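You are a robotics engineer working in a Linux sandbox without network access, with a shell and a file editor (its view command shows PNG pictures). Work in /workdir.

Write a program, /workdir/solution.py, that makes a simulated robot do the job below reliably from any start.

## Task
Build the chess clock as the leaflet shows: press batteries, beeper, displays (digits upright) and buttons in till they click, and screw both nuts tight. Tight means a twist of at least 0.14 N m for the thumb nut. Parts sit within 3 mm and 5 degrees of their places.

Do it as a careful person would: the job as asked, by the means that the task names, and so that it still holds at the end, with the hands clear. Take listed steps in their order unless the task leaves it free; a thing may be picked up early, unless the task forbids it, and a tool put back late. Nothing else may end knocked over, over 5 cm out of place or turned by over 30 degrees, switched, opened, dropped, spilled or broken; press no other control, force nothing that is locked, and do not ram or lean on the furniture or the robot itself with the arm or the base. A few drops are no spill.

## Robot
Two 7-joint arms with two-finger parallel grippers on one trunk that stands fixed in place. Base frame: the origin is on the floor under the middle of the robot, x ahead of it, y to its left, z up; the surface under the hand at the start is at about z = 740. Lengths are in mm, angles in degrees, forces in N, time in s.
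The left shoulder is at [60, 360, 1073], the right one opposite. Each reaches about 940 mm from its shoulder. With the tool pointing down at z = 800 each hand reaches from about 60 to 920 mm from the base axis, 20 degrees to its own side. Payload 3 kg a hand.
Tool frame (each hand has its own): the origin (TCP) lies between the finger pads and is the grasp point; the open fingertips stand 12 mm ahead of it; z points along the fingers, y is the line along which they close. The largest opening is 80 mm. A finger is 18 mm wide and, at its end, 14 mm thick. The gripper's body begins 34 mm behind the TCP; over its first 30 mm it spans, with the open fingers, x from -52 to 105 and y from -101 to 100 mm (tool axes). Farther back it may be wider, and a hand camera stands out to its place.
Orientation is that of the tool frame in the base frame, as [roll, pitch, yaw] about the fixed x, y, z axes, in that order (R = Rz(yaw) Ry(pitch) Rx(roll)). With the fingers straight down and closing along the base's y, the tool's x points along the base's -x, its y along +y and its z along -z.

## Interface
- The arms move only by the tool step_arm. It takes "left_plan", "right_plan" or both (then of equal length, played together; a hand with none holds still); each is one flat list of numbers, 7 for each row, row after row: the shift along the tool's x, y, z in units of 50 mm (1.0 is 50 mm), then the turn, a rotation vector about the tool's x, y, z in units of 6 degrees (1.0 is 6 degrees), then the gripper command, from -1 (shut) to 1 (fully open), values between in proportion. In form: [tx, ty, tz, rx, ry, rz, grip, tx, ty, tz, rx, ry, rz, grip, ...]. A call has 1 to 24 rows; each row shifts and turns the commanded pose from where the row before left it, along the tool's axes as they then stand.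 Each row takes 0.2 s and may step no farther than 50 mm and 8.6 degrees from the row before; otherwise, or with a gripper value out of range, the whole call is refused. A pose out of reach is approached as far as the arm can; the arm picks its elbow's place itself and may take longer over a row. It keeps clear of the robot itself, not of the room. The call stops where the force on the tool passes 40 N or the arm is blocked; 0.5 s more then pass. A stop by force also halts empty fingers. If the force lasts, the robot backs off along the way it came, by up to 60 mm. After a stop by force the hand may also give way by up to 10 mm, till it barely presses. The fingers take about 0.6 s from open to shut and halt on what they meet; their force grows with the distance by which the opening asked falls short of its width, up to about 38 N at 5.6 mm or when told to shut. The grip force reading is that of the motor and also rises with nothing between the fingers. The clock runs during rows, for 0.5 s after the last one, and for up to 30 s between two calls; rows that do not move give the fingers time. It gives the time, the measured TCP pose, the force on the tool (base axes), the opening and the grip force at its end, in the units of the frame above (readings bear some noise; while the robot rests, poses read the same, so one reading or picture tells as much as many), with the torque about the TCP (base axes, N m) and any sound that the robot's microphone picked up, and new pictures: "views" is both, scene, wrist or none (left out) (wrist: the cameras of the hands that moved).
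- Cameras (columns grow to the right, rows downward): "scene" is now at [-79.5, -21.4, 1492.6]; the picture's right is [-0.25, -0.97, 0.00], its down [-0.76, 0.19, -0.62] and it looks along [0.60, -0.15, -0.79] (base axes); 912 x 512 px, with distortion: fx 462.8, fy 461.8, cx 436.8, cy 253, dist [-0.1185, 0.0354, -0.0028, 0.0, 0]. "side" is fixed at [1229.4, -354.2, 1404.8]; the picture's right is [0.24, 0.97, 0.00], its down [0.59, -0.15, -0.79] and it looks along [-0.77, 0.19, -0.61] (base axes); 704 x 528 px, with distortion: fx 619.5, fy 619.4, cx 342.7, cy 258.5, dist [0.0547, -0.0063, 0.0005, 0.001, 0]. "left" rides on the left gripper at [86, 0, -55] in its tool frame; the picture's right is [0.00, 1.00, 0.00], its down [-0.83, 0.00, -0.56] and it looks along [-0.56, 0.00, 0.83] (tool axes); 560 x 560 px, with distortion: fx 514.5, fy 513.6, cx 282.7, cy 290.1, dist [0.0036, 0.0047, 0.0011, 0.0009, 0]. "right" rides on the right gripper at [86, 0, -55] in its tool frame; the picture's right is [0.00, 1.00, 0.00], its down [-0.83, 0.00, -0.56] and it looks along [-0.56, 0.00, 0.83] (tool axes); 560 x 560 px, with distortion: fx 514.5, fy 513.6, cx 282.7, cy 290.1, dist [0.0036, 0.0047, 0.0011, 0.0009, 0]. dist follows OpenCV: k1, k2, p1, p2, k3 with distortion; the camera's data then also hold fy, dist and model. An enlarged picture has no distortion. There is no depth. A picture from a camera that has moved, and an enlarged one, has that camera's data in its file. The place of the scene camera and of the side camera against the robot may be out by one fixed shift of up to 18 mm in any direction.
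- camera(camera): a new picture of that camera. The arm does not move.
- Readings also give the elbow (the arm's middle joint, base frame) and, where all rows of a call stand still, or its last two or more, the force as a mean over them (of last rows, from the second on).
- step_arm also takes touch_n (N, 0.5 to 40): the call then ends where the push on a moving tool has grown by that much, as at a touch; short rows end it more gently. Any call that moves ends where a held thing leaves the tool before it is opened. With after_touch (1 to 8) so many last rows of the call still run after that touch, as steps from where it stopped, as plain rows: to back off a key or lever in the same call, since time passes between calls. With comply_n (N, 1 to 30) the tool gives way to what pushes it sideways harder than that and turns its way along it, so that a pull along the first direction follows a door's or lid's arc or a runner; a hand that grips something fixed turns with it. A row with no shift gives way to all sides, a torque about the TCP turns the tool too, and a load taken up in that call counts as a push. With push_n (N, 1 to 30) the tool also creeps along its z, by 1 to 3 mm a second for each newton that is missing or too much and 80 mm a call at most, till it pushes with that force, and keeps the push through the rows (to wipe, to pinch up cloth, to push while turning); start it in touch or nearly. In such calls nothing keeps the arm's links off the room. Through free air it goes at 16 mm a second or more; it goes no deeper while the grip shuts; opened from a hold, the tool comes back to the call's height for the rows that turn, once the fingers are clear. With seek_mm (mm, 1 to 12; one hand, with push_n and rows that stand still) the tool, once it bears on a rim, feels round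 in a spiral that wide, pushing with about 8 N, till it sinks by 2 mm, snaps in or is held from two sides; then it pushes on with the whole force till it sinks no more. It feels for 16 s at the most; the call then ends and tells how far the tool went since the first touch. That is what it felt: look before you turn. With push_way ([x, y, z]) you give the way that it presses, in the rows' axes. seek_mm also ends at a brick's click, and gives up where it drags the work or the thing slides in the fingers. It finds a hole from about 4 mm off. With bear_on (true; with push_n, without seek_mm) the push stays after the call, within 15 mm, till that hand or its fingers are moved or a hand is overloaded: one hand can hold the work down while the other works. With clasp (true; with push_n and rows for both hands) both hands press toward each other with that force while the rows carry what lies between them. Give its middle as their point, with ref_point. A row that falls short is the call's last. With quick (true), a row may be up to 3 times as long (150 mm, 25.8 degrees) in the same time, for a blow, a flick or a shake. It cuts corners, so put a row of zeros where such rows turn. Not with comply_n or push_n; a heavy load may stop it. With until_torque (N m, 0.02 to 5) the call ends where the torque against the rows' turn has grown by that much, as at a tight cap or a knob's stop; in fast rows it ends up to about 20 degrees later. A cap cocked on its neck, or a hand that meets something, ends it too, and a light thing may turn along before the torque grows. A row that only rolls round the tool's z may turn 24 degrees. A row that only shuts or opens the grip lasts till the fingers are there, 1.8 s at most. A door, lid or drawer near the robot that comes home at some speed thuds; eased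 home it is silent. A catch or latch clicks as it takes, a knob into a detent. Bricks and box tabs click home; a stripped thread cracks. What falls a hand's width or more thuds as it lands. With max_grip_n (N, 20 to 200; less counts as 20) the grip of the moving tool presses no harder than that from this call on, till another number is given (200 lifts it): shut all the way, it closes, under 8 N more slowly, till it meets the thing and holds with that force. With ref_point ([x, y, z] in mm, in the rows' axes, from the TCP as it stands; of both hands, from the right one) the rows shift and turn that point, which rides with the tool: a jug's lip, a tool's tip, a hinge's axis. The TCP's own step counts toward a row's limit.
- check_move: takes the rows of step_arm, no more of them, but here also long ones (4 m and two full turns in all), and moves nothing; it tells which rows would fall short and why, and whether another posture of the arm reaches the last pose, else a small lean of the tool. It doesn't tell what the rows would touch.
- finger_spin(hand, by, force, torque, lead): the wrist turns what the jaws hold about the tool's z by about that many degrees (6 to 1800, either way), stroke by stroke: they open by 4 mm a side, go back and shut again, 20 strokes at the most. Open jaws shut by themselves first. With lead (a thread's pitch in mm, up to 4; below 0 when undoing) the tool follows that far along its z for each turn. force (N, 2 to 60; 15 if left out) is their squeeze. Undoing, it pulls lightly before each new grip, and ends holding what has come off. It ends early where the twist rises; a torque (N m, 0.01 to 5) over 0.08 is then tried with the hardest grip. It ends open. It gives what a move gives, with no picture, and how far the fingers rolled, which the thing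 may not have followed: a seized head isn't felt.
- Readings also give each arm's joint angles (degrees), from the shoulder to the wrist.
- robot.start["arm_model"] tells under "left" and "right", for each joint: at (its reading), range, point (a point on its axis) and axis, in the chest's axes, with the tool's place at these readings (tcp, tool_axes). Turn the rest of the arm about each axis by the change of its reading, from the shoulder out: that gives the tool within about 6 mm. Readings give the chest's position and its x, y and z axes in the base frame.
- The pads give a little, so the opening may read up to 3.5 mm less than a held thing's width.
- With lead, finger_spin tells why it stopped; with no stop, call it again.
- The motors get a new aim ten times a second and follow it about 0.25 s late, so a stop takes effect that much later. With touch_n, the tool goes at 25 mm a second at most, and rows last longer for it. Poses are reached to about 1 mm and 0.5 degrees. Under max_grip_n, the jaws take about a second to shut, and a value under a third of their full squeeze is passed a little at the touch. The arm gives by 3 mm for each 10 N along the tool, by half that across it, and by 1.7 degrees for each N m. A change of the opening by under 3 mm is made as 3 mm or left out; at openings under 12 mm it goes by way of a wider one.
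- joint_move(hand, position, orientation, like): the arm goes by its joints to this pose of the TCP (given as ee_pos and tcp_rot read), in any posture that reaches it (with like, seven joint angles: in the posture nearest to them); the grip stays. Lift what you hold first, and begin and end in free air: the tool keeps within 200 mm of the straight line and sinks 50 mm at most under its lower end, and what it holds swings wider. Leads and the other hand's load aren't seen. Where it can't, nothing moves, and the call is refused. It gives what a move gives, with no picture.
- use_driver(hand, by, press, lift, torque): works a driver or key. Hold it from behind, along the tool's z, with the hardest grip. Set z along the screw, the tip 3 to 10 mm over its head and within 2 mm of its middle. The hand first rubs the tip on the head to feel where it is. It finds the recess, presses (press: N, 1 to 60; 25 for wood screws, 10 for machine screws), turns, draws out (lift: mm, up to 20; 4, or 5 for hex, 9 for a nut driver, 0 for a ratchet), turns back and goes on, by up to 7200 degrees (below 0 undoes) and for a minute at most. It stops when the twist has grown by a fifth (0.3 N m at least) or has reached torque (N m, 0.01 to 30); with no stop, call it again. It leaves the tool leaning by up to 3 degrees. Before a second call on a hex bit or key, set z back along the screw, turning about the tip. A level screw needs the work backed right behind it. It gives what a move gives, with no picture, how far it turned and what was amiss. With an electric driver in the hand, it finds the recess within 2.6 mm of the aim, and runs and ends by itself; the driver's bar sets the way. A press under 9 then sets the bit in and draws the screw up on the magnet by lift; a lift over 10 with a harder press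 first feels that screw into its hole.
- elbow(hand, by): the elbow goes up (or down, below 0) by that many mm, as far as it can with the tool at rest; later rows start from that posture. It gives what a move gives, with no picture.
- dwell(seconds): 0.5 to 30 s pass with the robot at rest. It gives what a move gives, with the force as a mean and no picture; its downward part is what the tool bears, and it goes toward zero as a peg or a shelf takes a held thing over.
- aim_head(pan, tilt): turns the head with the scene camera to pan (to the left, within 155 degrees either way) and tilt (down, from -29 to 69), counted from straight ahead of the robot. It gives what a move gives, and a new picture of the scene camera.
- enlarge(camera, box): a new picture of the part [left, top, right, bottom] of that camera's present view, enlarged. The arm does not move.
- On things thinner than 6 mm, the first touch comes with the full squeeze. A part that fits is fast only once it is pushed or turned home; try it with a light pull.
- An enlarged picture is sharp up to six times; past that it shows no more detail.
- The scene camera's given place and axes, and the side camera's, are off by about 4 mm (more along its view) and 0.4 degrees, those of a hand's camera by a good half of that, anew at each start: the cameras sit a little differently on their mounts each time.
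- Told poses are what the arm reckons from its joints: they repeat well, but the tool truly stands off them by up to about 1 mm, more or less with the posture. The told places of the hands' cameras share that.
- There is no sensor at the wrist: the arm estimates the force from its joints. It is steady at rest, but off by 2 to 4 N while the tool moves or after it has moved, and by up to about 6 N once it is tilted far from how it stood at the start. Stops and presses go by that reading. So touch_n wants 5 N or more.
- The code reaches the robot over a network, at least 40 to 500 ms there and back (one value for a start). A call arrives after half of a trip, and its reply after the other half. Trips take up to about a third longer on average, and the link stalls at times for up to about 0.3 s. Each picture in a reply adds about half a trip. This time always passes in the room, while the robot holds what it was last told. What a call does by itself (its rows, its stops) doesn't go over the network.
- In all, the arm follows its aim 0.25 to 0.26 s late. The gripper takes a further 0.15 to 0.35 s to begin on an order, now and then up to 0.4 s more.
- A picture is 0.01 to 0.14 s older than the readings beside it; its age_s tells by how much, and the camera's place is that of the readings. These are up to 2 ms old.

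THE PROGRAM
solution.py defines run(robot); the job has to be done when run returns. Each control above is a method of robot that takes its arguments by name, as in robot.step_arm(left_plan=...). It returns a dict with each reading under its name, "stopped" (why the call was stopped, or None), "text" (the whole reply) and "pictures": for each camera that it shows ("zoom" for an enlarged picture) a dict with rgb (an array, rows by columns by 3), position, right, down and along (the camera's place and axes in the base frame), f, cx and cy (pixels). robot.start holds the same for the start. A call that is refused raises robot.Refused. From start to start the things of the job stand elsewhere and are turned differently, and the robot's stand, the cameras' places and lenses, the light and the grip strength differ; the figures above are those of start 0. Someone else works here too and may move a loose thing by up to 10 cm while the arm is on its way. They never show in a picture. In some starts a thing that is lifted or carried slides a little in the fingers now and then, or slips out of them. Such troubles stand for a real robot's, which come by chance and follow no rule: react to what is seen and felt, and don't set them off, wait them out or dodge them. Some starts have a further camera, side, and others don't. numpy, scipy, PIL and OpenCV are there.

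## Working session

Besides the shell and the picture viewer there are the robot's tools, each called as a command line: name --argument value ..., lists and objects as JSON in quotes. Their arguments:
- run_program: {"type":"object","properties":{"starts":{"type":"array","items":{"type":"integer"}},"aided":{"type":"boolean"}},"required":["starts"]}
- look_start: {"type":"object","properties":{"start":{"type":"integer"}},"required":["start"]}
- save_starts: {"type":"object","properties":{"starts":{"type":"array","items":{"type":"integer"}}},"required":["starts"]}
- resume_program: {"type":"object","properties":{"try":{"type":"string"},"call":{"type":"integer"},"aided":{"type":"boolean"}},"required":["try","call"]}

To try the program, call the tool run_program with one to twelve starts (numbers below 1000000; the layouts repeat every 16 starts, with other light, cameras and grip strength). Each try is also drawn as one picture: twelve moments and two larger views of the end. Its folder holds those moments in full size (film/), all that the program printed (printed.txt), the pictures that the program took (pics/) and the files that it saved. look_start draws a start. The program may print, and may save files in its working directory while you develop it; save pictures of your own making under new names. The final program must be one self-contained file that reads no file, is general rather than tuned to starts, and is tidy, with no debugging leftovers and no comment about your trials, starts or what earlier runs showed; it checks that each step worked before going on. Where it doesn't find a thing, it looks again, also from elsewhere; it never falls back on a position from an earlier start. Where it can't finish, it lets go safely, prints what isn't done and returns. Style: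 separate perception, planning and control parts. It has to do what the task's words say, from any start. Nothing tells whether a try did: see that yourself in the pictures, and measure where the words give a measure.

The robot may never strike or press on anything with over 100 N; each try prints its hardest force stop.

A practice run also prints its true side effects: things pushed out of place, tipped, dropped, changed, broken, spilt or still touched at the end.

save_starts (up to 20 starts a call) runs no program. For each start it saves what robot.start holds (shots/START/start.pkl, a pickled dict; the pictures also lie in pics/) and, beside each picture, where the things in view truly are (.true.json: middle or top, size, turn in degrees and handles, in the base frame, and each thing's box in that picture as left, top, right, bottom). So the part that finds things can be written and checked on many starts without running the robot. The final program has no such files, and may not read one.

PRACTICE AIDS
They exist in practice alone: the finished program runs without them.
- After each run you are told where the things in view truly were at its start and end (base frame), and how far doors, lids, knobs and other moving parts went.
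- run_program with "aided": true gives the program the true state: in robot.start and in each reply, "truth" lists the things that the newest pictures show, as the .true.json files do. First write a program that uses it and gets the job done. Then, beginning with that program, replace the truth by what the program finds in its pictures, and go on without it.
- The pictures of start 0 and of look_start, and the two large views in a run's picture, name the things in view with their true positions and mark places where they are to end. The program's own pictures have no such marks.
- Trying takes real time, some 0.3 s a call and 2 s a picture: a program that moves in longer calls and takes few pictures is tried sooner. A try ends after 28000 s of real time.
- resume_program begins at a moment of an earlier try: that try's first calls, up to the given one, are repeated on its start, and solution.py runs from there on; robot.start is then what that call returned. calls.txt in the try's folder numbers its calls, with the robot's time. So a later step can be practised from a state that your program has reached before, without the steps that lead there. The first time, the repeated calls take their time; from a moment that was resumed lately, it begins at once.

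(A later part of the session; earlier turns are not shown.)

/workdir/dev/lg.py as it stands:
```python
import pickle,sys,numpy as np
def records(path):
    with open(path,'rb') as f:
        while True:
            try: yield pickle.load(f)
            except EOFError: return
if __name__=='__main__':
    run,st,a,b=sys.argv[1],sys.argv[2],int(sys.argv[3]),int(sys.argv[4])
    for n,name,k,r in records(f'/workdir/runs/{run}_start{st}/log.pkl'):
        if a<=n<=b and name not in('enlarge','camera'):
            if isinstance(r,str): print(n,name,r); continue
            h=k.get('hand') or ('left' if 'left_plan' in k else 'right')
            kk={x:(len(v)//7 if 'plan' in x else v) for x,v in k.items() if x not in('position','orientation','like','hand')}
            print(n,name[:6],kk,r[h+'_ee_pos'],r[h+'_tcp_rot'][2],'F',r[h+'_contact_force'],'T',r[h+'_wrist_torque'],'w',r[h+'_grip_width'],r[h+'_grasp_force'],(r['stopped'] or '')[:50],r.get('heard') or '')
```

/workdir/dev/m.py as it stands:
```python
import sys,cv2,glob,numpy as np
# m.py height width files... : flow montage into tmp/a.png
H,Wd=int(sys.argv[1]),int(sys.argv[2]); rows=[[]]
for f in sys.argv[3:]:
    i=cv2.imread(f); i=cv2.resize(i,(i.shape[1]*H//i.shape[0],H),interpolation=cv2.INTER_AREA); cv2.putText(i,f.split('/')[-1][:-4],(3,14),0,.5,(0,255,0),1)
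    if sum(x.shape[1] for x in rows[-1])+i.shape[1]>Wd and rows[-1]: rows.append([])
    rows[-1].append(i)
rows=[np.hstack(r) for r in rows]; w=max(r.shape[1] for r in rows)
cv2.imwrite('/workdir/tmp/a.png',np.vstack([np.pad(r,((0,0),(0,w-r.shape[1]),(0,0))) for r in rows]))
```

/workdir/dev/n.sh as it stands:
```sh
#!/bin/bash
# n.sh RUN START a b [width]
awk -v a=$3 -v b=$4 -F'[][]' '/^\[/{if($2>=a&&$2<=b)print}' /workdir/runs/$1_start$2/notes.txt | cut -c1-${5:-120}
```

```bash
cd /workdir; cat src/60_control.py; cat src/62_inspector.py
```

```text
# ======================================================================================
# Control: the arms and their cameras
# ======================================================================================


class Setback(Exception):
    """A step did not work out; it may be tried again."""


class Link:
    """Calls the robot and keeps its newest readings."""

    def __init__(self, robot):
        self.robot = robot
        self.readings = dict(robot.start)
        self.clicks = 0                     # how many have been heard

    def call(self, name, **arguments):
        try:
            reply = getattr(self.robot, name)(**arguments)
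        except self.robot.Refused as refusal:
            raise Setback(f"{name} was refused: {refusal}") from None
        self.readings.update(reply)
        self.clicks += any(sound in str(reply.get("heard")) for sound in ("snap", "click"))
        return reply


class Arm:
    """One arm with its gripper and its camera."""

    ROW_SHIFT, ROW_TURN, CALL_ROWS = 45.0, 8.0, 24
    CAMERA = Pose([86, 0, -55], turn([0, -34.22, 0]) @ turn([0, 0, 90]))      # in the tool frame, as built

    def __init__(self, link, name):
        self.link, self.name = link, name
        start = link.readings
        chest = Pose(start["chest position"], np.array(start["chest axes"], float).T)
        self.kinematics = Kinematics(start["arm_model"][name], chest)
        self.side = 1.0 if name == "left" else -1.0
        self.drift = np.zeros(3)            # from the told TCP to the one that goes with the camera's told place
        self.aim = self.pose                # the commanded pose, from which rows are counted
        self.opening = min(self.width, 80.0)
        self.lens = View(start["pictures"][name])
        self.correction, self.calibrated, self.palette = Pose(), False, None
        self.load = None

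    def reading(self, what):
        return self.link.readings[f"{self.name}_{what}"]

    @property
    def pose(self):
        rot = Rotation.from_euler("xyz", self.reading("tcp_rot"), degrees=True).as_matrix()
        return Pose(self.reading("ee_pos") + self.drift, rot)

    @property
    def joints(self):
        return np.array(self.reading("joint angles"), float)

    @property
    def width(self):
        return float(self.reading("grip_width"))

    @property
    def force(self):
        return np.array(self.reading("contact_force"), float)

    @property
    def lag(self):
        """How far the tool is from its aim, in mm and degrees together."""
        return float(np.linalg.norm(self.aim.offset_from(self.pose)))

    @property
    def mount(self):
        """The camera's pose in the tool frame."""
        return self.CAMERA @ self.correction

    def command(self, name, aim, **arguments):
        """A call that is to take the tool to the aim; returns why it was stopped, if it was."""
        stopped = self.link.call(name, **arguments)["stopped"] or ""
        self.aim = self.pose if stopped or aim is None else aim
        if "left the tool" in stopped:
            self.load = None
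        return stopped

    def expect(self, stopped, reason=None):
        """Any stop is a setback, but for one with that reason; tells whether there was one."""
        if stopped and not (reason and reason in stopped):
            raise Setback(f"the {self.name} arm was stopped: {stopped}")
        return bool(stopped)

    def play(self, poses, **options):
        """Sends one row for each pose; returns why they were stopped, if they were."""
        for first in range(0, len(poses), self.CALL_ROWS):
            part, plan = poses[first:first + self.CALL_ROWS], []
            for last, pose in zip([self.aim, *part], part):
                step = last.inverse() @ pose
                plan += [float(value) for value in (*step.p / 50, *turn_of(step.R) / 6, self.opening / 40 - 1)]
            stopped = self.command("step_arm", part[-1], **{f"{self.name}_plan": plan}, **options)
            if stopped:
                return stopped
        return ""

    def rows_along(self, poses, shift=ROW_SHIFT):
        """Poses one row apart that lead from the present aim through the given ones."""
        rows, last = [], self.aim
        for pose in poses:
            step = pose.offset_from(last)
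            count = int(max(np.linalg.norm(step[:3]) / shift, np.linalg.norm(step[3:]) / self.ROW_TURN)) + 1
            rows += [last.towards(pose, (index + 1) / count) for index in range(count)]
            last = pose
        return rows

    def move(self, *poses, shift=ROW_SHIFT, leeway=7.0):
        """Straight moves through free air; the aim is then drawn towards where the tool is."""
        self.expect(self.play(self.rows_along(poses, shift)))
        lag = self.lag
        self.aim = self.aim.towards(self.pose, 0.6 if lag < 7 else 1.0)
        if lag > leeway:
            raise Setback(f"the {self.name} arm fell short of its aim")

    def glide(self, pose, way):
        """Comes to a pose slowly and along a direction, which leaves the least error in the joints."""
        self.move(pose.shifted(-12 * way), shift=15)
        self.move(pose.shifted(-5 * way), shift=1.2)
        self.move(pose, shift=1.0)

    def feel(self, shift, force, pace=2.0):
        """Moves by that shift, or till the push has grown by that force; tells whether it has."""
        start, way = self.aim, unit(shift)
        touched = self.expect(self.play(self.rows_along([start.shifted(shift)], pace), touch_n=force), "row's line")
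        if touched:
            self.aim = start.shifted(way * ((self.pose.p - start.p) @ way))
        return touched

    def height_over(self, pose):
        return float(self.pose.p[2] - pose.p[2])

    def swing(self, pose, joints):
        """A move by the joints into the given posture."""
        angles = Rotation.from_matrix(pose.R).as_euler("xyz", degrees=True)
        self.expect(self.command("joint_move", pose, hand=self.name, position=(pose.p - self.drift).tolist(),
                                 orientation=angles.tolist(), like=joints.tolist()))

    def set_opening(self, opening):
        self.opening = float(np.clip(opening, 0, 80))
        self.play([self.aim])

    def screens(self, pose):
        """What hides things from the hand camera."""
        held = [(self.load.kind.shape, pose @ self.load.pose)] if self.load else []
        return [(fingers_shape(round(self.width)), pose), *held]

    def preview(self, pose):
        """The hand camera's view, but for its picture, with the tool at that pose."""
        self.lens.camera, self.lens.screens = pose @ self.mount, self.screens(pose)
        return self.lens

    def photograph(self, points=None, margin=0.0):
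        """A picture of the hand camera, enlarged to the given points and margin (mm) round them."""
        box = None if points is None else zoom_box(self.preview(self.pose), np.atleast_2d(points), margin)
        if box is None:
            picture = self.link.call("camera", camera=self.name)["pictures"][self.name]
        else:
            picture = self.link.call("enlarge", camera=self.name, box=box)["pictures"]["zoom"]
        view = View(picture, self.correction, self.palette)
        change = (view.told @ self.CAMERA.inverse()).p - self.pose.p
        self.drift, self.aim = self.drift + change, self.aim.shifted(change)
        view.screens, self.palette = self.screens(self.pose), view.palette
        return view


def zoom_box(view, points, margin):
    """A box of the view's own proportions round the points; None if it is nearly the whole view."""
    pixels = view.project(points)
    spare = margin * view.scale(points.mean(0))
    low = np.clip(pixels.min(0) - spare, 0, view.size)
    high = np.clip(pixels.max(0) + spare, 0, view.size)
    share = max(((high - low) / view.size).max(), 1 / 5)
    if share > 0.88:
        return None
    half = view.size * share / 2
    middle = np.clip((low + high) / 2, half, view.size - half)
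    return [int(round(v)) for v in (*(middle - half), *(middle + half))]


class Crew:
    """Both arms, moved so that they keep clear of each other and of what is on the table."""

    def __init__(self, link):
        self.link = link
        self.arms = [Arm(link, name) for name in ("left", "right")]
        self.world = World(self.arms)

    def planner(self, lenient=False):
        return Planner(self.world, self.arms, lenient)

    def travel(self, arm, goal, alone=True, leeway=7.0):
        """Takes the hand up, across and down to a pose; the other arm makes way first.

        A load is carried slowly, and swung into another posture only if the arm is in a strait.
        """
        if alone:
            self.park(self.planner().other(arm))
        joints = arm.kinematics.posture(goal)
        if joints is None:
            raise Setback(f"the {arm.name} arm cannot reach its goal")
        *way, above, goal = self.planner().route(arm, goal, joints)
        shift = 20 if arm.load else arm.ROW_SHIFT
        arm.move(*way, shift=shift, leeway=np.inf)
        high = way[-1].lifted(50)
        wanted = arm.kinematics.settle(high, joints)
        if wanted is not None and (arm.lag > 5 or np.abs(arm.joints - wanted).max() > (70 if arm.load else 30)):
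            arm.aim = arm.pose
            arm.move(arm.pose.lifted(50), leeway=np.inf)
            arm.swing(high, wanted)
        arm.move(above, goal, shift=shift, leeway=leeway)

    def bring_over(self, point, opening, height, skew=0.0):
        """Brings a hand, fingers down, to a height over a point in the clock; returns its arm."""
        choice = self.planner().upright_at(point, opening, self.world.clock.pose.yaw + skew)
        if choice is None:
            raise Setback("neither hand can get at the clock")
        choice.arm.opening = opening
        self.travel(choice.arm, choice.pose.lifted(height))
        return choice.arm

    def park(self, *arms):
        for arm in arms:
            rest = Pose([430, arm.side * 550 - 50, TABLE_Z + 260], tool_axes(0))
            if np.linalg.norm(rest.offset_from(arm.pose)) > 10:
                self.travel(arm, rest, alone=False, leeway=50)


class Inspector:
    """Takes the cameras to where they are needed and keeps the world up to date."""

    HEAD_AIM = {"pan": -6, "tilt": 47}
    WORK_AREA = np.array(list(itertools.product((330, 1000), (-740, 620), [TABLE_Z])))
    STANCES = [(0, 25, 300), (0, 0, 200), (-75, 0, 220), (75, 0, 220), (-40, 20, 220), (40, 20, 220), (0, 38, 200)]
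    LEAST_SUPPORT = 0.2

    def __init__(self, crew):
        self.crew, self.link, self.world = crew, crew.link, crew.world
        self.head_correction = Pose()

    def head_views(self):
        """A wide picture of the scene camera, and a close one of the table made of enlarged parts."""
        self.crew.park(*self.crew.arms)
        wide = View(self.link.call("aim_head", **self.HEAD_AIM)["pictures"]["scene"], self.head_correction)
        pixels = wide.project(self.WORK_AREA).clip(0, wide.size)
        low, high, size = pixels.min(0), pixels.max(0), np.round(wide.size * 0.28)
        starts = [np.linspace(a, b - step, int((b - a) / (step - 12)) + 1) for a, b, step in zip(low, high, size)]
        corners = np.round(list(itertools.product(*starts)))
        boxes = np.c_[corners, corners + size].astype(int).tolist()
        tiles = [self.link.call("enlarge", camera="scene", box=box)["pictures"]["zoom"] for box in boxes]
        return wide, View(stitched(tiles), self.head_correction, wide.palette)

    def survey(self):
        """Finds everything anew; returns the scene camera's views."""
        views = self.head_views()
        self.world.survey(*views)
        self.search(self.world.clock.kind)
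        return views

    def search(self, kind):
        """Goes over the table with the hand cameras till a thing of that kind is known."""
        points = [np.array([x, y, TABLE_Z]) for y in (0, 220, 440, -220, -440) for x in (480, 740)]
        if self.world.clock.pose:
            points.insert(0, self.world.clock.centre)
        while not self.world.of_kind(kind):
            if not points:
                raise Setback(f"no {kind.name} is to be seen")
            vantage = self.crew.planner().vantage(points.pop(0))
            if vantage:
                vantage.arm.opening = 80
                self.crew.travel(vantage.arm, vantage.pose, leeway=np.inf)
                self.world.discover(vantage.arm.photograph())

    def begin(self):
        """Finds everything, and with it the errors of the scene camera and of one hand's camera."""
        world = self.world
        wide, close = self.survey()
        seen = world.clock.pose
        self.calibrate_hand(self.crew.planner().nearest_arm(seen.p))
        shift = world.clock.pose.p - seen.p
        close.camera = close.camera.shifted(shift)
        targets = [(CASE.shape, world.clock.pose, [0.2, 0.2, 0.2, 0.05, 0.05, 0.05])]
        targets += [(thing.kind.shape, thing.pose.shifted(shift), [10, 10, 0.3, 0.1, 0.1, 3])
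                    for thing in world.of_kind(COVER, *TRAYS)]
        correction, _ = calibrate([close], targets, 12)
        if np.linalg.norm(correction.p) > 35:
            raise Setback("the cameras do not agree on where the case is")
        self.head_correction = correction
        for view in (wide, close):
            view.camera = view.told @ correction
        world.survey(wide, close)

    def calibrate_hand(self, arm):
        """Finds the hand camera's error from pictures of the case from many sides."""
        clock, views = self.world.clock, []
        for yaw, lean, distance in self.STANCES:
            outward = clock.centre - arm.kinematics.shoulder
            pose = viewing_pose(arm, clock.centre, heading(outward) + yaw, lean, distance)
            poses = (pose.shifted(-back * level(heading(outward))) for back in (0, 30, 60))
            pose = next((pose for pose in poses if self.crew.planner().stance(arm, pose, 80) < 12), None)
            if pose:
                self.crew.travel(arm, pose, leeway=np.inf)
                views.append(arm.photograph())
                if len(views) == 1:
                    self.resight(views[0], clock, 40)
        if len(views) < 3:
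            raise Setback(f"the {arm.name} hand cannot get a good look at the case")
        target = clock.kind.shape, grounded(CASE, clock.pose), [10, 10, 0.05, 0.03, 0.03, 10]
        correction, (pose,) = calibrate(views, [target], 3)
        if min(edge_support([view], clock.kind.shape, pose) for view in views) < 0.3:
            raise Setback("the pictures of the case do not agree")
        arm.correction, arm.calibrated, clock.pose, clock.doubt = correction, True, pose, 0.5

    def resight(self, view, thing, reach):
        sighting = self.world.sight(view, thing, reach)
        if sighting is None:
            raise Setback(f"the {thing.kind.name} is not where it was")
        thing.pose = sighting.pose

    def pictures(self, arm, poses, points, margin):
        views = []
        for pose in poses:
            arm.move(pose, leeway=np.inf)
            views.append(arm.photograph(points, margin))
        return views

    def confirm(self, views, kind, pose, failure):
        if edge_support(views, kind.shape, pose) < self.LEAST_SUPPORT:
            raise Setback(f"the {kind.name} {failure}")
        return pose

    def look_over(self, arm, thing):
        """Finds a thing and its neighbours anew from some way off, and measures it from two sides."""
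        world = self.world
        view = arm.photograph(thing.outline, 70)
        self.resight(view, thing, 12 + 0.05 * thing.kind.span)
        for other in world.others(thing, *world.of_kind(LEAFLET)):
            if other.distance(thing.centre)[0] < 70 and view.shows(other.pose(other.kind.shape.points)).mean() > 0.25:
                sighting = world.sight(view, other, 0)
                if sighting:
                    other.pose, other.doubt = sighting.pose, 0.5
        world.discover(view)
        views = self.pictures(arm, self.crew.planner().both_sides(arm, arm.aim), thing.outline, 10)
        thing.pose = self.confirm(views, thing.kind, world.measured(views, thing), "is not where it was")
        thing.doubt = 0.5

    def look_closely(self, arm, thing):
        """Measures a thing once more, from just above it."""
        views = [arm.photograph(thing.outline, 8)]
        pose = refine(views, thing.kind.shape, thing.pose, [1, 1, 0.25, 0.2, 0.2, 1])
        thing.pose = self.confirm(views, thing.kind, pose, "is not where it was")

    def check_load(self, arm):
        """Measures how a thing sits in the fingers."""
        load = arm.load
        view = arm.photograph((arm.pose @ load.pose)(load.kind.shape.corners), 8)
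        view.camera, view.screens = arm.mount, arm.screens(Pose())[:1]
        pose, slid = held_pose(view, load.kind.shape, load.gripped)
        self.confirm([view], load.kind, pose, "does not sit in the fingers as it did")
        load.pose = load.kind.rolled(pose, Z_AXIS)
        if slid:
            load.gripped = load.pose

    def look_across(self, taker, giver):
        """The pose of the giver's load as the taker's camera sees it, which also reads a display's face."""
        load, believed = giver.load, giver.pose @ giver.load.pose
        sides = [taker.aim.shifted(taker.aim.R[:, 1] * shift) for shift in (35, -35, 0)]
        views = [view.screened(giver.screens(giver.pose)[:1])
                 for view in self.pictures(taker, sides, believed(load.kind.shape.corners), 10)]
        pose = refine(views, load.kind.shape, believed, [1.5, 1.5, 1.5, 0.7, 0.7, 0.7])
        if load.kind is DISPLAY and right_way_round(views, DISPLAY, pose).R[:, 0] @ pose.R[:, 0] < 0:
            load.gripped, load.pose, pose = (turned @ DISPLAY.twin for turned in (load.gripped, load.pose, pose))
        return self.confirm(views, load.kind, pose, f"does not show in the {giver.name} hand")

    def find_clock(self, arm, earlier=()):
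        """Measures the clock in a new picture and the earlier ones; returns them all."""
        clock = self.world.clock
        views = [*earlier, arm.photograph(clock.outline, 15)]
        clock.pose = self.confirm(views, clock.kind, self.world.tracked(views), "is not where it was")
        return views

    def check_seat(self, slot):
        """Looks whether a part that was let go of sits in its place; if it seems not to, from other sides too."""
        clock = self.world.clock
        for skew in (0, 40, 80):
            arm = self.crew.bring_over(clock.pose(slot.top + 85 * Z_AXIS), 80, 0, skew)
            views = self.pictures(arm, self.crew.planner().both_sides(arm, arm.aim), clock.outline, 15)
            clock.pose = self.confirm(views, clock.kind, self.world.tracked(views), "is not where it was")
            if self.world.sits(views, slot):
                return True
        return False
```

```bash
cd /workdir; dev/n.sh 042 71 0 130 200 | grep -v swing | head -50; dev/n.sh 042 71 835 912 200; python dev/lg.py 042 71 852 882 | cut -c1-260; ls runs/042_start71 | grep -E "^o0(8[4-9]|9[01])|survey"
```

```text
[11]  survey unseen []
[26] calib left [-1.7, -0.0, -0.6, -0.2, -0.1, -0.2] at [725.3   8.3 740. ], turned -90.2, tilted 0.0
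[26]  survey unseen []
[26]  pick button left 1 [573.9, 6.8, 746.5]
[33]  measured button [573.8, 6.0, 746.7] tilt90.0 d [-0.2, -0.1, 0.2] sup [0.89, 0.92]
[36]  close [0.1, 0.2, 0.1, -0.0, 0.0, 0.0] sup0.91
[41]  grip left button 12.1 at [2.5, 0.0, 7.4] err [-0.1, -0.1, -0.4, 0.1, 0.2, 0.0]
[46]  held button [-0.3, 0.1, -0.3, -0.0, 0.3, 0.0] sup0.72 
[50]  DOWN button left at [660.  390.  746.5], turned 90.0, tilted 90.0
[50]  pick button right 2 [622.3, 32.3, 746.5]
[59]  measured button [623.9, 32.8, 748.9] tilt90.1 d [-0.7, -0.2, 2.4] sup [0.67, 0.93]
[62]  close [-0.4, 0.0, 0.0, 0.0, -0.0, -0.0] sup0.90
[67]  grip right button 11.9 at [2.2, 0.0, 7.0] err [0.3, 0.6, 0.0, 0.2, 0.1, -0.2]
[71]  held button [0.0, 0.6, 0.0, -0.0, -0.1, 0.0] sup0.80 
[76]  DOWN button right at [ 760.  -120.   746.5], turned -90.0, tilted 90.0
[76]  pick beeper left 1 [632.3, -9.9, 747.5]
[85]  measured beeper [630.0, -10.2, 747.7] tilt0.0 d [0.1, -0.3, 0.2] sup [0.62, 0.8]
[88]  close [-0.0, 0.3, -0.1, -0.0, -0.0, 0.0] sup0.77
[93]  grip left beeper 14.7 at [0.2, 0.0, 16.7] err [-0.4, -0.2, 0.8, 0.1, 0.4, -0.1]
[98]  held beeper [-0.1, 0.1, 0.4, -0.0, -0.2, -0.0] sup0.82 
[102]  DOWN beeper left at [550. 470. 740.], turned -90.0, tilted 0.0
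[102]  pick case left 1 [727.2, 8.3, 765.8]
[110]  measured case [725.5, 7.9, 764.9] tilt0.0 d [0.4, -0.2, 0.2] sup [0.8, 0.7]
[113]  close [-0.1, 0.2, -0.5, 0.1, 0.0, -0.1] sup0.73
[118]  grip left case 2.9 at [0.1, 48.5, 25.2] err [-0.1, -0.0, -0.2, -0.0, -0.1, -0.0]
[122]  held case [0.1, -0.1, 0.6, 0.1, -0.2, 0.2] sup0.53 
[126]  DOWN case left at [620.  30. 740.], turned -0.3, tilted 0.0
[836]  clock [0.4, -0.5, -0.1, 0.0] sup [0.69]
[847]  clock [0.3, 0.2, -0.1, -0.1] sup [0.68]
[853]    ! step_arm  stopped in row 5 (left hand): the torque grew by the amount asked; the commanded pose is now the measured one
[855] == white plunger
[855]  pick white plunger right 67 [858.6, -90.5, 748.9]
[864]  measured white plunger [856.8, -90.3, 749.1] tilt74.0 d [-0.2, 0.1, 0.1] sup [0.86, 0.8]
[864]  SB there is no room for the fingers round the white plunger
[874]  survey unseen []
[874] == white plunger
[874]  pick white plunger right 81 [858.6, -90.5, 748.9]
[881]  measured white plunger [857.0, -90.3, 749.1] tilt74.0 d [-0.0, 0.2, 0.0] sup [0.82, 0.73]
[881]  SB there is no room for the fingers round the white plunger
[891]  survey unseen []
[891] == white plunger
[891]  SEARCH white plunger
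[900]  discovered white plunger [857.2, -90.3, 748.9] 74
[900]  pick white plunger right 95 [857.2, -90.3, 748.9]
[909]  measured white plunger [856.5, -90.5, 749.4] tilt74.0 d [-0.7, -0.2, 0.4] sup [0.87, 0.79]
[909]  SB there is no room for the fingers round the white plunger
852 step_a {'left_plan': 1} [691.9, -5.6, 799.5] -178.2 F [-1.8, 2.4, 0.4] T [-0.47, -0.28, 0.01] w 18.7 31.9  
853 step_a {'left_plan': 10, 'until_torque': 0.28, 'push_n': 12} [692.7, -5.1, 798.3] 172.1 F [-2.4, 0.6, 2.7] T [0.0, -0.08, -0.05] w 18.7 32.0 stopped in row 5 (left hand): the torque grew by t 
854 step_a {'left_plan': 1} [692.8, -5.0, 798.3] 171.7 F [-1.8, 1.4, 2.7] T [-0.13, -0.06, -0.02] w 29.7 0.1  
855 step_a {'left_plan': 5} [693.0, -5.1, 823.5] 171.7 F [-1.8, 3.0, -1.4] T [-0.24, -0.25, -0.01] w 29.7 0.0  
856 step_a {'left_plan': 17} [428.7, 499.3, 1000.4] -180.0 F [-1.6, 2.6, 1.1] T [-0.21, -0.22, 0.04] w 29.7 0.0  
857 step_a {'left_plan': 2} [429.2, 499.0, 1000.3] 180.0 F [-1.1, 2.7, 0.6] T [-0.21, -0.12, 0.04] w 29.7 0.1  
858 step_a {'right_plan': 16} [790.7, -135.9, 887.5] -146.2 F [-0.5, -0.8, -2.6] T [0.3, -0.24, 0.13] w 79.6 0.1  
859 step_a {'right_plan': 2} [790.9, -137.4, 888.6] -146.3 F [-0.1, -0.8, -1.9] T [0.28, -0.21, 0.13] w 79.6 0.1  
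861 step_a {'right_plan': 2} [763.4, -96.6, 889.6] -146.4 F [0.9, -1.2, -2.8] T [0.4, -0.26, 0.18] w 79.6 0.0  
863 step_a {'right_plan': 3} [818.8, -178.1, 890.1] -146.2 F [0.5, 1.5, -1.9] T [0.11, -0.21, 0.18] w 79.6 0.1  
865 dwell {'seconds': 1} [818.6, -179.2, 889.4] -146.3 F [1.2, 1.1, -1.9] T [0.08, -0.15, 0.13] w 79.6 0.1  
866 step_a {'right_plan': 16} [430.9, -600.0, 999.8] -179.7 F [-0.2, 1.3, -1.4] T [-0.04, -0.08, 0.09] w 79.6 0.1  
867 step_a {'right_plan': 2} [430.6, -600.1, 1000.9] 179.8 F [-0.5, 0.7, -1.0] T [0.14, -0.13, -0.02] w 79.6 0.0  
868 aim_he {'pan': -6, 'tilt': 47} [430.6, -600.1, 1000.9] 179.8 F [-0.6, 0.8, -1.1] T [0.12, -0.13, -0.02] w 79.6 0.1  
875 step_a {'right_plan': 16} [790.2, -135.3, 889.1] -146.3 F [-0.8, -1.7, -1.3] T [0.31, -0.18, 0.16] w 79.6 0.1  
876 step_a {'right_plan': 2} [791.0, -135.3, 889.0] -145.8 F [-1.3, -0.1, -1.4] T [0.11, -0.22, 0.09] w 79.6 0.1  
878 step_a {'right_plan': 2} [763.1, -93.9, 888.6] -145.8 F [-0.8, -2.1, -1.7] T [0.46, -0.38, 0.24] w 79.6 0.0  
880 step_a {'right_plan': 3} [818.4, -176.8, 888.9] -145.8 F [-0.4, 0.2, -1.9] T [0.16, -0.37, 0.02] w 79.6 0.0  
882 dwell {'seconds': 1} [818.7, -177.7, 888.8] -146.0 F [1.0, -0.1, -1.9] T [0.14, -0.19, 0.05] w 79.6 0.1  
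d0011_survey.pkl
d0026_survey.pkl
d0137_survey.pkl
d0824_survey.pkl
d0874_survey.pkl
d0891_survey.pkl
d0919_survey.pkl
d0947_survey.pkl
d0975_survey.pkl
d1005_survey.pkl
d1033_survey.pkl
d1063_survey.pkl
d1091_survey.pkl
o0011_survey.jpg
o0026_survey.jpg
o0137_survey.jpg
o0824_survey.jpg
o0847_t.jpg
o0864_m_white_plunger.jpg
o0874_survey.jpg
o0881_m_white_plunger.jpg
o0891_survey.jpg
o0909_m_white_plunger.jpg
o0919_survey.jpg
o0947_survey.jpg
o0975_survey.jpg
o1005_survey.jpg
o1033_survey.jpg
o1063_survey.jpg
o1091_survey.jpg
```

```bash
cd /workdir; cat src/52_grasps.py; cat src/26_kinds.py; cat src/50_kin.py; ls runs/042_start71 | grep -v -E "^(d|o)[0-9]"
```

```text
class Grasp:
    """The tool's pose in a part's frame, the part's width between the pads, and a cost."""

    def __init__(self, pose, width, cost=0.0):
        self.pose, self.width, self.cost = pose, width, cost


def pinches(site, inward, across, width, depths, cost=0.0):
    """Grasps that close along across, with the fingertips at each depth inward of the site."""
    grasps = []
    for (rank, depth), lean, sign in itertools.product(enumerate(depths), (0, -12, 12, -24, 24), (1, -1)):
        axes = np.c_[np.cross(sign * across, inward), sign * across, inward] @ turn([0, lean, 0])
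        reach = (depth - 9 * abs(np.sin(np.radians(lean)))) / np.cos(np.radians(lean))
        if reach > 2:
            pose = Pose(site, axes).advanced(reach - FINGERTIP)
            grasps.append(Grasp(pose, width, cost + 1.5 * rank + abs(lean) / 6))
    return grasps


def from_above(x, y, z, across, width, depths, cost=0.0):
    return pinches([x, y, z], -Z_AXIS, across, width, depths, cost)


def from_end(z, inward, width, depths):
    """Along a round part's axis."""
    return [grasp for angle in range(0, 180, 15)
            for grasp in pinches([0, 0, z], inward * Z_AXIS, level(angle), width, depths)]


def from_side(z, width, depths, cost=0.0):
    """On the flanks of a round part that lies with its x down."""
    return pinches([0, 0, z], X_AXIS, Y_AXIS, width, depths, cost)


def by_ends(z, length, depths):
    """On the two ends of a round part that lies with its x down."""
    return [grasp for y in (0, -4, 4)
            for grasp in pinches([0, y, z], X_AXIS, Z_AXIS, length, depths, 2 + abs(y) / 2)]


def display_grasps():
    """From the front; and, for one that has fallen over, from the back and from either edge."""
    grasps = from_above(0, 0, 14, X_AXIS, 58, [10, 7]) + pinches([0, 0, 0], Z_AXIS, X_AXIS, 58, [9], 2)
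    grasps += from_above(0, 0, 14, Y_AXIS, 24, [6.2, 10])
    for side in (-1, 1):
        grasps += from_above(side * 12, 0, 14, Y_AXIS, 24, [6.2, 10], 4)
        grasps += pinches([side * 15, 0, 0], Z_AXIS, Y_AXIS, 24, [10, 7])
        grasps += pinches([0, side * 12, 3], -side * Y_AXIS, X_AXIS, 58, [14])
        grasps += pinches([0, side * 12, 7], -side * Y_AXIS, Z_AXIS, 14, [10])
    return grasps


def rocker_grasps():
    """Beside the axle; best with the axle on the camera's side of the fingers."""
    grasps = [grasp for x in (-20, 20) for depth, cost in ((7, 0), (4.5, 10))
              for grasp in from_above(x, 0, 5, Y_AXIS, 10, [depth], cost)]
    return [Grasp(grasp.pose, grasp.width, grasp.cost + 8 * (grasp.pose.inverse().p[0] < 0)) for grasp in grasps]


def plunger_grasps():
    return from_end(37, -1, 22, [11]) + from_end(0, 1, 8, [14]) + from_side(12, 8, [4, 2.5])


GRASPS = {
    CASE: [*from_above(0, -48.5, 26, Y_AXIS, 3, [13]),
           *(grasp for side in (-1, 1) for grasp in from_above(side * 35, 48.5, 26, Y_AXIS, 3, [13], 4)),
           *(grasp for side in (-1, 1) for grasp in from_above(side * 83.5, 30, 26, X_AXIS, 3, [13], 8))],
    BEEPER: from_end(15, -1, 16, [9.5, 7.5]) + from_end(0, 1, 16, [6]) + from_side(-2.5, 16, [6]),
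    BATTERY: [*(grasp for z in (0, -10, 10) for grasp in from_side(z, 14.5, [4, 5.5, 2.5], abs(z) / 3)),
              *by_ends(0, 50, [5.5, 3])],
    BOARD: from_above(0, 12, 14, X_AXIS, 16, [8]) + from_above(0, 12, 14, Y_AXIS, 24, [9], 0.5),
    DISPLAY: display_grasps(),
    BUTTON: [*from_end(22, -1, 13, [7.3]), *from_end(0, 1, 13, [10]), *from_side(2.5, 13, [5, 3]),
             *from_side(11, 13, [5, 3], 1), *by_ends(11, 22, [5.5, 3])],
    ROCKER: rocker_grasps(),
    COVER: [*(grasp for x in (0, -25, 25) for grasp in from_above(x, 34, 28, Y_AXIS, 24, [11], abs(x) / 10)),
            *from_above(0, -2, 15, X_AXIS, 23.6, [11], 2)],
    NUT: [*from_end(14, -1, 19.8, [7.5, 5, 4]), *from_end(0, 1, 19.8, [7.5]), *from_side(-1.5, 19.8, [6]),
          *from_side(9, 19.8, [6], 1), *by_ends(7, 14, [6])],
    WHITE_PLUNGER: plunger_grasps(),
    BLACK_PLUNGER: plunger_grasps(),
}
TURNABLE = (BEEPER, DISPLAY, BUTTON, NUT, WHITE_PLUNGER, BLACK_PLUNGER)      # by passing from hand to hand


class Load:
    """A thing between the pads, with its pose in the tool frame as it was gripped and as last seen."""

    def __init__(self, thing, pose, width):
        self.thing, self.kind, self.width = thing, thing.kind, width
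        self.gripped = self.pose = thing.kind.rolled(pose, Z_AXIS)

    def tool_for(self, pose):
        """The tool's pose that puts the thing at that pose."""
        return pose @ self.pose.inverse()


TABLE_Z = 740.0
TRAY_HEIGHT = 8.0


class Kind:
    """A sort of thing: its shape, how many there are, and how it comes to rest."""

    def __init__(self, name, shape, count=1, rests=None, round_=False, sway=0.2, twin=None, face=None,
                 yaws=range(0, 360, 12), apart=150):
        self.name, self.shape, self.count = name, shape, count
        self.round = round_                 # the same at every turn about its z
        self.sway = sway                    # how far it may be tilted on a tray's ridges
        self.twin = twin                    # the turn after which it looks nearly the same
        self.colours = [colour for colour in (face, shape.colour) if colour]
        self.yaws = yaws                    # the turns at which it is looked for
        self.apart = apart                  # how far apart the turns lie between which only its edges decide
        self.rests = rests or [Pose()]      # on a level surface at z = 0; the first is the usual
        low, high = shape.bounds
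        self.middle, self.span = (low + high) / 2, float(np.linalg.norm(high - low))
        self.large = self.span > 150

    def rolled(self, pose, down=-Z_AXIS):
        """The same pose; a round thing has its x down in it where it lies, and along x where it stands."""
        if not self.round:
            return pose
        towards = down if abs(pose.R[:, 2] @ down) < 0.7 else X_AXIS
        return Pose(pose.p, pose.R @ turn([0, 0, heading(towards @ pose.R)]))


def on_side(height, tip=90.0):
    """A round thing that lies with its origin at that height."""
    return Pose([0, 0, height], turn([0, tip, 0]))


def upside_down(height):
    return on_side(height, 180)


CASE = Kind("case", case_shape())
COVER = Kind("cover", cover_shape(), sway=1.0)
BOARD = Kind("board", board_shape(), sway=8.0)
ROCKER = Kind("rocker bar", rocker_shape(), rests=[Pose([0, 0, 12]), Pose([0, 0, 5])], sway=0.5, apart=360)
ON_EDGE = [Pose([0, 0, 12], turn([roll, 0, 0])) for roll in (-90, 90)]
DISPLAY = Kind("display", display_shape(), 2, [Pose(), upside_down(14), *ON_EDGE], sway=8.0,
               twin=flat_pose([0, 0, 0], 180), face="glass")
BATTERY = Kind("battery", battery_shape(), 2, [on_side(7.25)], True, 6.0, apart=360)
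NUT = Kind("nut", nut_shape(), 2, [Pose(), on_side(9.85), upside_down(14)], True)
BUTTON = Kind("button", button_shape(), 4, [on_side(6.5), Pose(), upside_down(22)], True, 1.0, upside_down(22))
PLUNGER_RESTS = [Pose(), on_side(3.8, 74), upside_down(37)]
WHITE_PLUNGER = Kind("white plunger", plunger_shape("white"), 1, PLUNGER_RESTS, True, apart=20)
BLACK_PLUNGER = Kind("black plunger", plunger_shape("black"), 1, PLUNGER_RESTS, True, apart=20)
BEEPER = Kind("beeper", beeper_shape(), 1, [Pose(), on_side(8), upside_down(15)], True, twin=upside_down(15))
FACING_THE_WORKER = range(-132, -47, 6)
SQUARE_TRAY = Kind("square tray", square_tray_shape(), yaws=FACING_THE_WORKER)
LONG_TRAY = Kind("long tray", long_tray_shape(), yaws=FACING_THE_WORKER)
LEAFLET = Kind("leaflet", leaflet_shape(), rests=[Pose([0, 0, 3], turn([60, 0, 0]))], yaws=FACING_THE_WORKER)

TRAYS = [SQUARE_TRAY, LONG_TRAY]
PARTS = [COVER, BOARD, ROCKER, DISPLAY, BATTERY, NUT, WHITE_PLUNGER, BUTTON, BLACK_PLUNGER, BEEPER]


# ======================================================================================
# Planning: reach, clearance and the choice of grasps
# ======================================================================================


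WRIST = np.array([0.0, 0.0, -207.0])        # in the tool frame


def wrist_bottom(tool):
    """How low the wrist's joints may hang with the tool at that pose."""
    return tool(WRIST)[2] - 145 * np.sin(np.radians(tool.tilt))


class Kinematics:
    """One arm's joints, from the robot's own description of them."""

    EASY = np.array([0.0, 25.0, 0.0, 110.0, 0.0, 50.0, -45.0])
    STIFFNESS = np.array([0.25, 0.2, 1.0, 0.2, 0.3, 0.2, 0.1])

    def __init__(self, model, chest):
        self.rest = np.array(model["at"], float)
        self.limits = np.array(model["range"], float)
        self.points = chest(model["point"])
        self.axes = unit(model["axis"]) @ chest.R.T
        self.tool = chest @ Pose(model["tcp"], unit(model["tool_axes"]).T)
        self.shoulder = self.points[0]
        self.efforts = {}

    def chain(self, joints):
        """Points on the joint axes, the axes and the tool's pose."""
        moved, points, axes = Pose(), [], []
        for point, axis, rot in zip(self.points, self.axes,
                                    turn(self.axes * (joints - self.rest)[:, None])):
            points.append(moved(point))
            axes.append(moved.R @ axis)
            moved = moved @ Pose(point - rot @ point, rot)
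        return np.array(points), np.array(axes), moved @ self.tool

    def strain(self, joints):
        """How awkward a posture is: far from the easy one, near a limit, or stretched out."""
        room = np.minimum(joints - self.limits[:, 0], self.limits[:, 1] - joints)
        return float(np.linalg.norm(self.STIFFNESS * (joints - self.EASY))
                     + 2 * np.maximum(25 - room, 0).sum() + 2 * max(60 - joints[3], 0))

    def settle(self, target, seed, bias=None, margin=7.0):
        """Joints that reach target, found from seed and drawn towards bias; None if it fails."""
        low, high = self.limits[:, 0] + margin, self.limits[:, 1] - margin
        low[3] = max(low[3], 36.0)
        bias = self.EASY if bias is None else bias
        joints = np.clip(seed, low, high)
        for _ in range(40):
            points, axes, tool = self.chain(joints)
            miss = target.offset_from(tool) * [1, 1, 1, 4, 4, 4]
            slopes = np.vstack([np.radians(np.cross(axes, tool.p - points)).T, 4 * axes.T])
            pull = (0.05 * self.STIFFNESS) ** 2
            change, free = np.zeros(7), np.ones(7, bool)
            for _ in range(3):
                part = slopes[:, free]
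                change[:] = 0
                change[free] = np.linalg.solve(
                    part.T @ part + np.diag(pull[free] + 0.002 + 1e-3 * np.linalg.norm(miss)),
                    part.T @ miss + (pull * (bias - joints))[free])
                stuck = ((joints <= low) & (change < 0)) | ((joints >= high) & (change > 0))
                if not stuck.any():
                    break
                free &= ~stuck
            change *= min(1.0, 30 / max(np.abs(change).max(), 1e-9))
            joints = np.clip(joints + change, low, high)
            if np.abs(change).max() < 0.3:
                break
        miss = target.offset_from(self.chain(joints)[2])
        return joints if np.linalg.norm(miss[:3]) < 1.5 and np.linalg.norm(miss[3:]) < 1 else None

    def posture(self, target):
        """The least awkward joints for a tool pose, or None where it is out of reach."""
        wrist = target(WRIST)
        if np.linalg.norm(wrist - self.shoulder) > 810:
            return None
        seed = self.EASY.copy()
        seed[0] = heading(wrist - self.shoulder) * self.axes[0, 2]
        _, axes, tool = self.chain(seed)
        tipped = shortest_turn(tool.R[:, 2], target.R[:, 2])
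        roll = turn_of(target.R @ (tipped @ tool.R).T) @ (tipped @ axes[6])
        found = []
        for last in seed[6] + roll + np.array([-360.0, 0.0, 360.0]):
            if self.limits[6, 0] - 50 < last < self.limits[6, 1] + 50:
                found.append(self.settle(target, np.r_[seed[:6], last]))
        return min((joints for joints in found if joints is not None), key=self.strain, default=None)

    def effort(self, target):
        """The cost of reaching a tool pose; endless where it is out of reach."""
        key = tuple(np.round(np.r_[target.p / 4, target.R[:, 1:].ravel() * 20]).astype(int))
        if key not in self.efforts:
            joints = self.posture(target)
            self.efforts[key] = np.inf if joints is None else self.strain(joints) / 10
        return self.efforts[key]


calls.txt
film
film.png
log.pkl
notes.txt
pics
printed.txt
s0156_begun.pkl
s0181_above_left_battery.pkl
s0192_left_battery.pkl
s0217_above_right_battery.pkl
s0224_right_battery.pkl
s0250_above_beeper.pkl
s0259_beeper.pkl
s0284_above_board.pkl
s0297_board.pkl
s0320_above_left_display.pkl
s0329_left_display.pkl
s0352_above_right_display.pkl
s0361_right_display.pkl
s0411_above_button_1.pkl
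s0418_button_1.pkl
s0468_above_button_2.pkl
s0474_button_2.pkl
s0524_above_button_3.pkl
s0530_button_3.pkl
s0580_above_button_4.pkl
s0587_button_4.pkl
s0614_above_rocker_bar.pkl
s0626_rocker_bar.pkl
s0650_above_cover.pkl
s0662_cover.pkl
s0686_above_left_nut.pkl
s0699_left_nut.pkl
s0751_above_right_nut.pkl
s0763_right_nut.pkl
solution.py
```

```bash
cd /workdir; ls runs/042_start71 | tail -12; python dev/m.py 500 1000 runs/042_start71/o0026_survey.jpg runs/042_start71/o0137_survey.jpg runs/042_start71/o0824_survey.jpg; cp tmp/a.png tmp/b.png; grep -n "plunger" runs/042_start71/notes.txt | head -8 | cut -c1-250; cat dev/debug.py | head -120
```

```text
s0530_button_3.pkl
s0580_above_button_4.pkl
s0587_button_4.pkl
s0614_above_rocker_bar.pkl
s0626_rocker_bar.pkl
s0650_above_cover.pkl
s0662_cover.pkl
s0686_above_left_nut.pkl
s0699_left_nut.pkl
s0751_above_right_nut.pkl
s0763_right_nut.pkl
solution.py
273:[855] == white plunger
274:[855]  pick white plunger right 67 [858.6, -90.5, 748.9]
275:[864]  measured white plunger [856.8, -90.3, 749.1] tilt74.0 d [-0.2, 0.1, 0.1] sup [0.86, 0.8]
276:[864]  SB there is no room for the fingers round the white plunger
277:Setback: there is no room for the fingers round the white plunger.
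279:[874] == white plunger
280:[874]  pick white plunger right 81 [858.6, -90.5, 748.9]
281:[881]  measured white plunger [857.0, -90.3, 749.1] tilt74.0 d [-0.0, 0.2, 0.0] sup [0.82, 0.73]

# ---- dev layer
import pickle, base64, os, time, traceback
DBG={'n':0,'calls':0}
Pose.__repr__=lambda self:f'at {np.round(self.p, 1)}, turned {self.yaw:.1f}, tilted {self.tilt:.1f}'
def note(*a): print(f"[{DBG['calls']}]",*a,flush=True)
def overlay(views,shape,pose,tag):
    ims=[]
    for view in views:
        im=np.clip(view.rgb[...,::-1]*(170/max(np.percentile(view.rgb,97),60)),0,255).astype('u1').copy()
        for u in Edges(view,shape,pose).pixels: cv2.circle(im,(int(u[0]*16),int(u[1]*16)),14,(255,255,0),-1,cv2.LINE_AA,4)
        ims.append(im)
    DBG['n']+=1; cv2.imwrite(f"o{DBG['calls']:04d}_{tag.replace(' ','_')}.jpg",np.hstack(ims))
def dump(tag,**k):
    for key,v in k.items():
        if key=='views': k[key]=[dict(rgb=w.rgb,focal=w.focal,centre=w.centre,camera=(w.camera.p,w.camera.R),told=(w.told.p,w.told.R),cast=w.palette.cast,screens=[(shape_name(s),P.p,P.R) for s,P in w.screens]) for w in v]
        elif isinstance(v,Pose): k[key]=(v.p,v.R)
    pickle.dump(k,open(f"d{DBG['calls']:04d}_{tag.replace(' ','_')}.pkl",'wb'))
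def shape_name(s):
    for k in [CASE,*PARTS,*TRAYS]:
        if k.shape is s: return k.name
    return round(2*s.boxes[0,:,1].mean().__abs__()-14) if len(s.boxes)==6 else 'clock'
RAW={}
def wrap_method(cls,name):
    def deco(f):
        old=RAW[name]=getattr(cls,name); setattr(cls,name,lambda self,*a,**k:f(old,self,*a,**k))
    return deco
def r1(v): return np.round(np.asarray(v,float),1).tolist()
def logcall(name,k,r):
    if DBG.get('replay'): return
    if isinstance(r,dict): r={**r,'pictures':{c:{**p,'rgb':cv2.imencode('.png',p['rgb'])[1] if DBG.get('full') else None} for c,p in (r.get('pictures') or {}).items()}}
    with open('log.pkl','ab') as f: pickle.dump((DBG['calls'],name,k,r),f)
@wrap_method(Link,'__init__')
def _(old,self,robot):
    old(self,robot); logcall('start',{},robot.start)
    if 'STATE' in globals():
        pic=dict(rgb=np.random.randint(90,110,(560,560,3)).astype('u1'),f=514.,cx=280.,cy=280.,position=[0,0,0],right=[1,0,0],down=[0,1,0],along=[0,0,1])
        self.readings['pictures']={'left':pic,'right':pic}
@wrap_method(Link,'call')
def _(old,self,name,**k):
    try: r=old(self,name,**k)
    except Setback as e: DBG['calls']+=1; logcall(name,k,str(e)); raise
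    DBG['calls']+=1; logcall(name,k,r)
    if r.get('heard') or (r['stopped'] and "row's line" not in r['stopped']): note('   !',name,r.get('heard',''),(r['stopped'] or '')[:110])
    if name=='finger_spin': note(r[k['hand']+'_ee_pos'],'   ',[l[:150] for l in r['text'].split('\n') if not l.startswith(('left','right','chest','head p','time_s','heard'))])
    return r
@wrap_method(Inspector,'calibrate_hand')
def _(old,self,arm):
    old(self,arm); note('calib',arm.name,r1(arm.correction.offset_from(Pose())),self.world.clock.pose)
@wrap_method(World,'measured')
def _(old,self,views,thing):
    P=old(self,views,thing); overlay(views,thing.kind.shape,P,'m_'+thing.kind.name); dump('m',views=views,kind=thing.kind.name,pose=P,before=thing.pose)
    note(' measured',thing.kind.name,r1(P(thing.kind.middle)),'tilt%.1f'%P.tilt,'d',r1(P(thing.kind.middle)-thing.centre),'sup',[round(edge_support([v],thing.kind.shape,P),2) for v in views]); return P
@wrap_method(World,'tracked')
def _(old,self,views):
    P=old(self,views); k=self.clock.kind; overlay(views,k.shape,P,'t'); note(' clock',r1(P.offset_from(self.clock.pose)[[0,1,2,5]]),'sup',[round(edge_support([v],k.shape,P),2) for v in views]); return P
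_held=held_pose
def held_pose(view,shape,believed):
    P,slid=_held(view,shape,believed); n=shape_name(shape); overlay([view],shape,P,'h_'+n); dump('h',views=[view],kind=n,pose=P,before=believed)
    note(' held',n,r1(P.offset_from(believed)),'sup%.2f'%edge_support([view],shape,P),'SLID' if slid else ''); return P,slid
@wrap_method(Inspector,'confirm')
def _(old,self,views,kind,pose,failure):
    DBG['last']=(views,kind,pose); DBG['sup']=edge_support(views,kind.shape,pose)
    if DBG['sup']<self.LEAST_SUPPORT: overlay(views,kind.shape,pose,'FAIL'); dump('fail',views=views,kind=kind.name,pose=pose)
    return old(self,views,kind,pose,failure)
@wrap_method(Inspector,'look_closely')
def _(old,self,arm,thing):
    b=thing.pose; old(self,arm,thing); note(' close',r1(thing.pose.offset_from(b)),'sup%.2f'%DBG['sup']); overlay(DBG['last'][0],thing.kind.shape,thing.pose,'c')
@wrap_method(Inspector,'look_across')
def _(old,self,taker,giver):
    P=old(self,taker,giver); note(' across',r1(P.offset_from(giver.pose@giver.load.pose)),'sup%.2f'%DBG['sup']); overlay(DBG['last'][0],giver.load.kind.shape,P,'x'); return P
_best_refined=best_refined
def best_refined(views,shape,guesses,spread):
    P=_best_refined(views,shape,guesses,spread); DBG['br']=(views,P); return P
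@wrap_method(World,'sits')
def _(old,self,views,slot):
    ok=old(self,views,slot); V,P=DBG['br']; note(' seat',slot.name,r1(P.offset_from(self.clock.pose@self.seated[slot])),'sup%.2f'%edge_support(V,slot.kind.shape,P),'' if ok else 'BAD')
    if not ok: overlay(V,slot.kind.shape,P,'BADSEAT')
    return ok
@wrap_method(World,'survey')
def _(old,self,wide,close):
    old(self,wide,close); miss=[(k.name,self.unseen(k)) for k in [LEAFLET,*TRAYS,*PARTS] if self.unseen(k)]; note(' survey unseen',miss)
    im=np.clip(close.rgb[...,::-1]*(190/max(np.percentile(close.rgb,97),60)),0,255).astype('u1').copy()
    for t in self.things:
        for u in Edges(close,t.kind.shape,t.pose).pixels: cv2.circle(im,(int(u[0]*16),int(u[1]*16)),14,(255,255,0),-1,cv2.LINE_AA,4)
    cv2.imwrite(f"o{DBG['calls']:04d}_survey.jpg",im); dump('survey',views=[wide,close],seated=[(s.name,P.p,P.R) for s,P in self.seated.items()])
@wrap_method(World,'discover')
def _(old,self,view):
    n=len(self.things); old(self,view)
    for t in self.things[n:]: note(' discovered',t.kind.name,r1(t.centre),round(t.pose.tilt))
@wrap_method(Inspector,'resight')
def _(old,self,view,thing,reach):
    try: old(self,view,thing,reach)
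    except Setback: overlay([view],thing.kind.shape,thing.pose,'LOST'); dump('lost',views=[view],kind=thing.kind.name,pose=thing.pose); raise
@wrap_method(Inspector,'search')
def _(old,self,kind):
    if not self.world.of_kind(kind): note(' SEARCH',kind.name)
    old(self,kind)
@wrap_method(Handler,'set_down')
def _(old,self,arm,poses):
    DBG['ref']=None; t=arm.load.thing; old(self,arm,poses); note(' DOWN',t.kind.name,arm.name,t.pose)
@wrap_method(Handler,'hand_over')
def _(old,self,arm):
    note(' handover'); return old(self,arm)
@wrap_method(Handler,'grip')
def _(old,self,arm,thing,grasp,tool):
    old(self,arm,thing,grasp,tool); note(' grip',arm.name,thing.kind.name,arm.width,'at',r1(arm.load.pose.p),'err',r1((tool.inverse()@arm.pose).offset_from(Pose())))
@wrap_method(Arm,'swing')
def _(old,self,pose,joints):
    note(' swing',r1(self.joints),r1(joints)); old(self,pose,joints)
def save_state(job,tag):
    W=job.world; pk=lambda P:(P.p,P.R)
    S=dict(calls=DBG['calls'],outline=W.outline,things=[('clock' if t is W.clock else t.kind.name,pk(t.pose),t.doubt) for t in W.things],seated=[(s.name,pk(P)) for s,P in W.seated.items()],head=pk(job.inspector.head_correction),
      arms=[dict(cor=pk(a.correction),cast=a.palette.cast,opening=a.opening,aim=pk(a.aim),drift=a.drift,lens=(a.lens.focal,a.lens.centre),kin=a.kinematics.__dict__|dict(efforts={},tool=pk(a.kinematics.tool)),load=a.load and (a.load.kind.name,pk(a.load.pose),a.load.width)) for a in job.crew.arms])
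    pickle.dump(S,open(f"s{DBG['calls']:04d}_{tag.replace(' ','_')}.pkl",'wb'))
def load_state(job,S):
    W=job.world; K={k.name:k for k in [CASE,LEAFLET,*TRAYS,*PARTS]}; DBG['calls']=S['calls']; W.outline=S['outline']; job.inspector.head_correction=Pose(*S['head'])
    for n,P in S['seated']: W.seat(next(s for s in SLOTS if s.name==n),Pose(*P))
    for n,P,d in S['things']:
        t=W.clock if n=='clock' else Thing(K[n],None); t.pose,t.doubt=Pose(*P),d; W.things.append(t)
```

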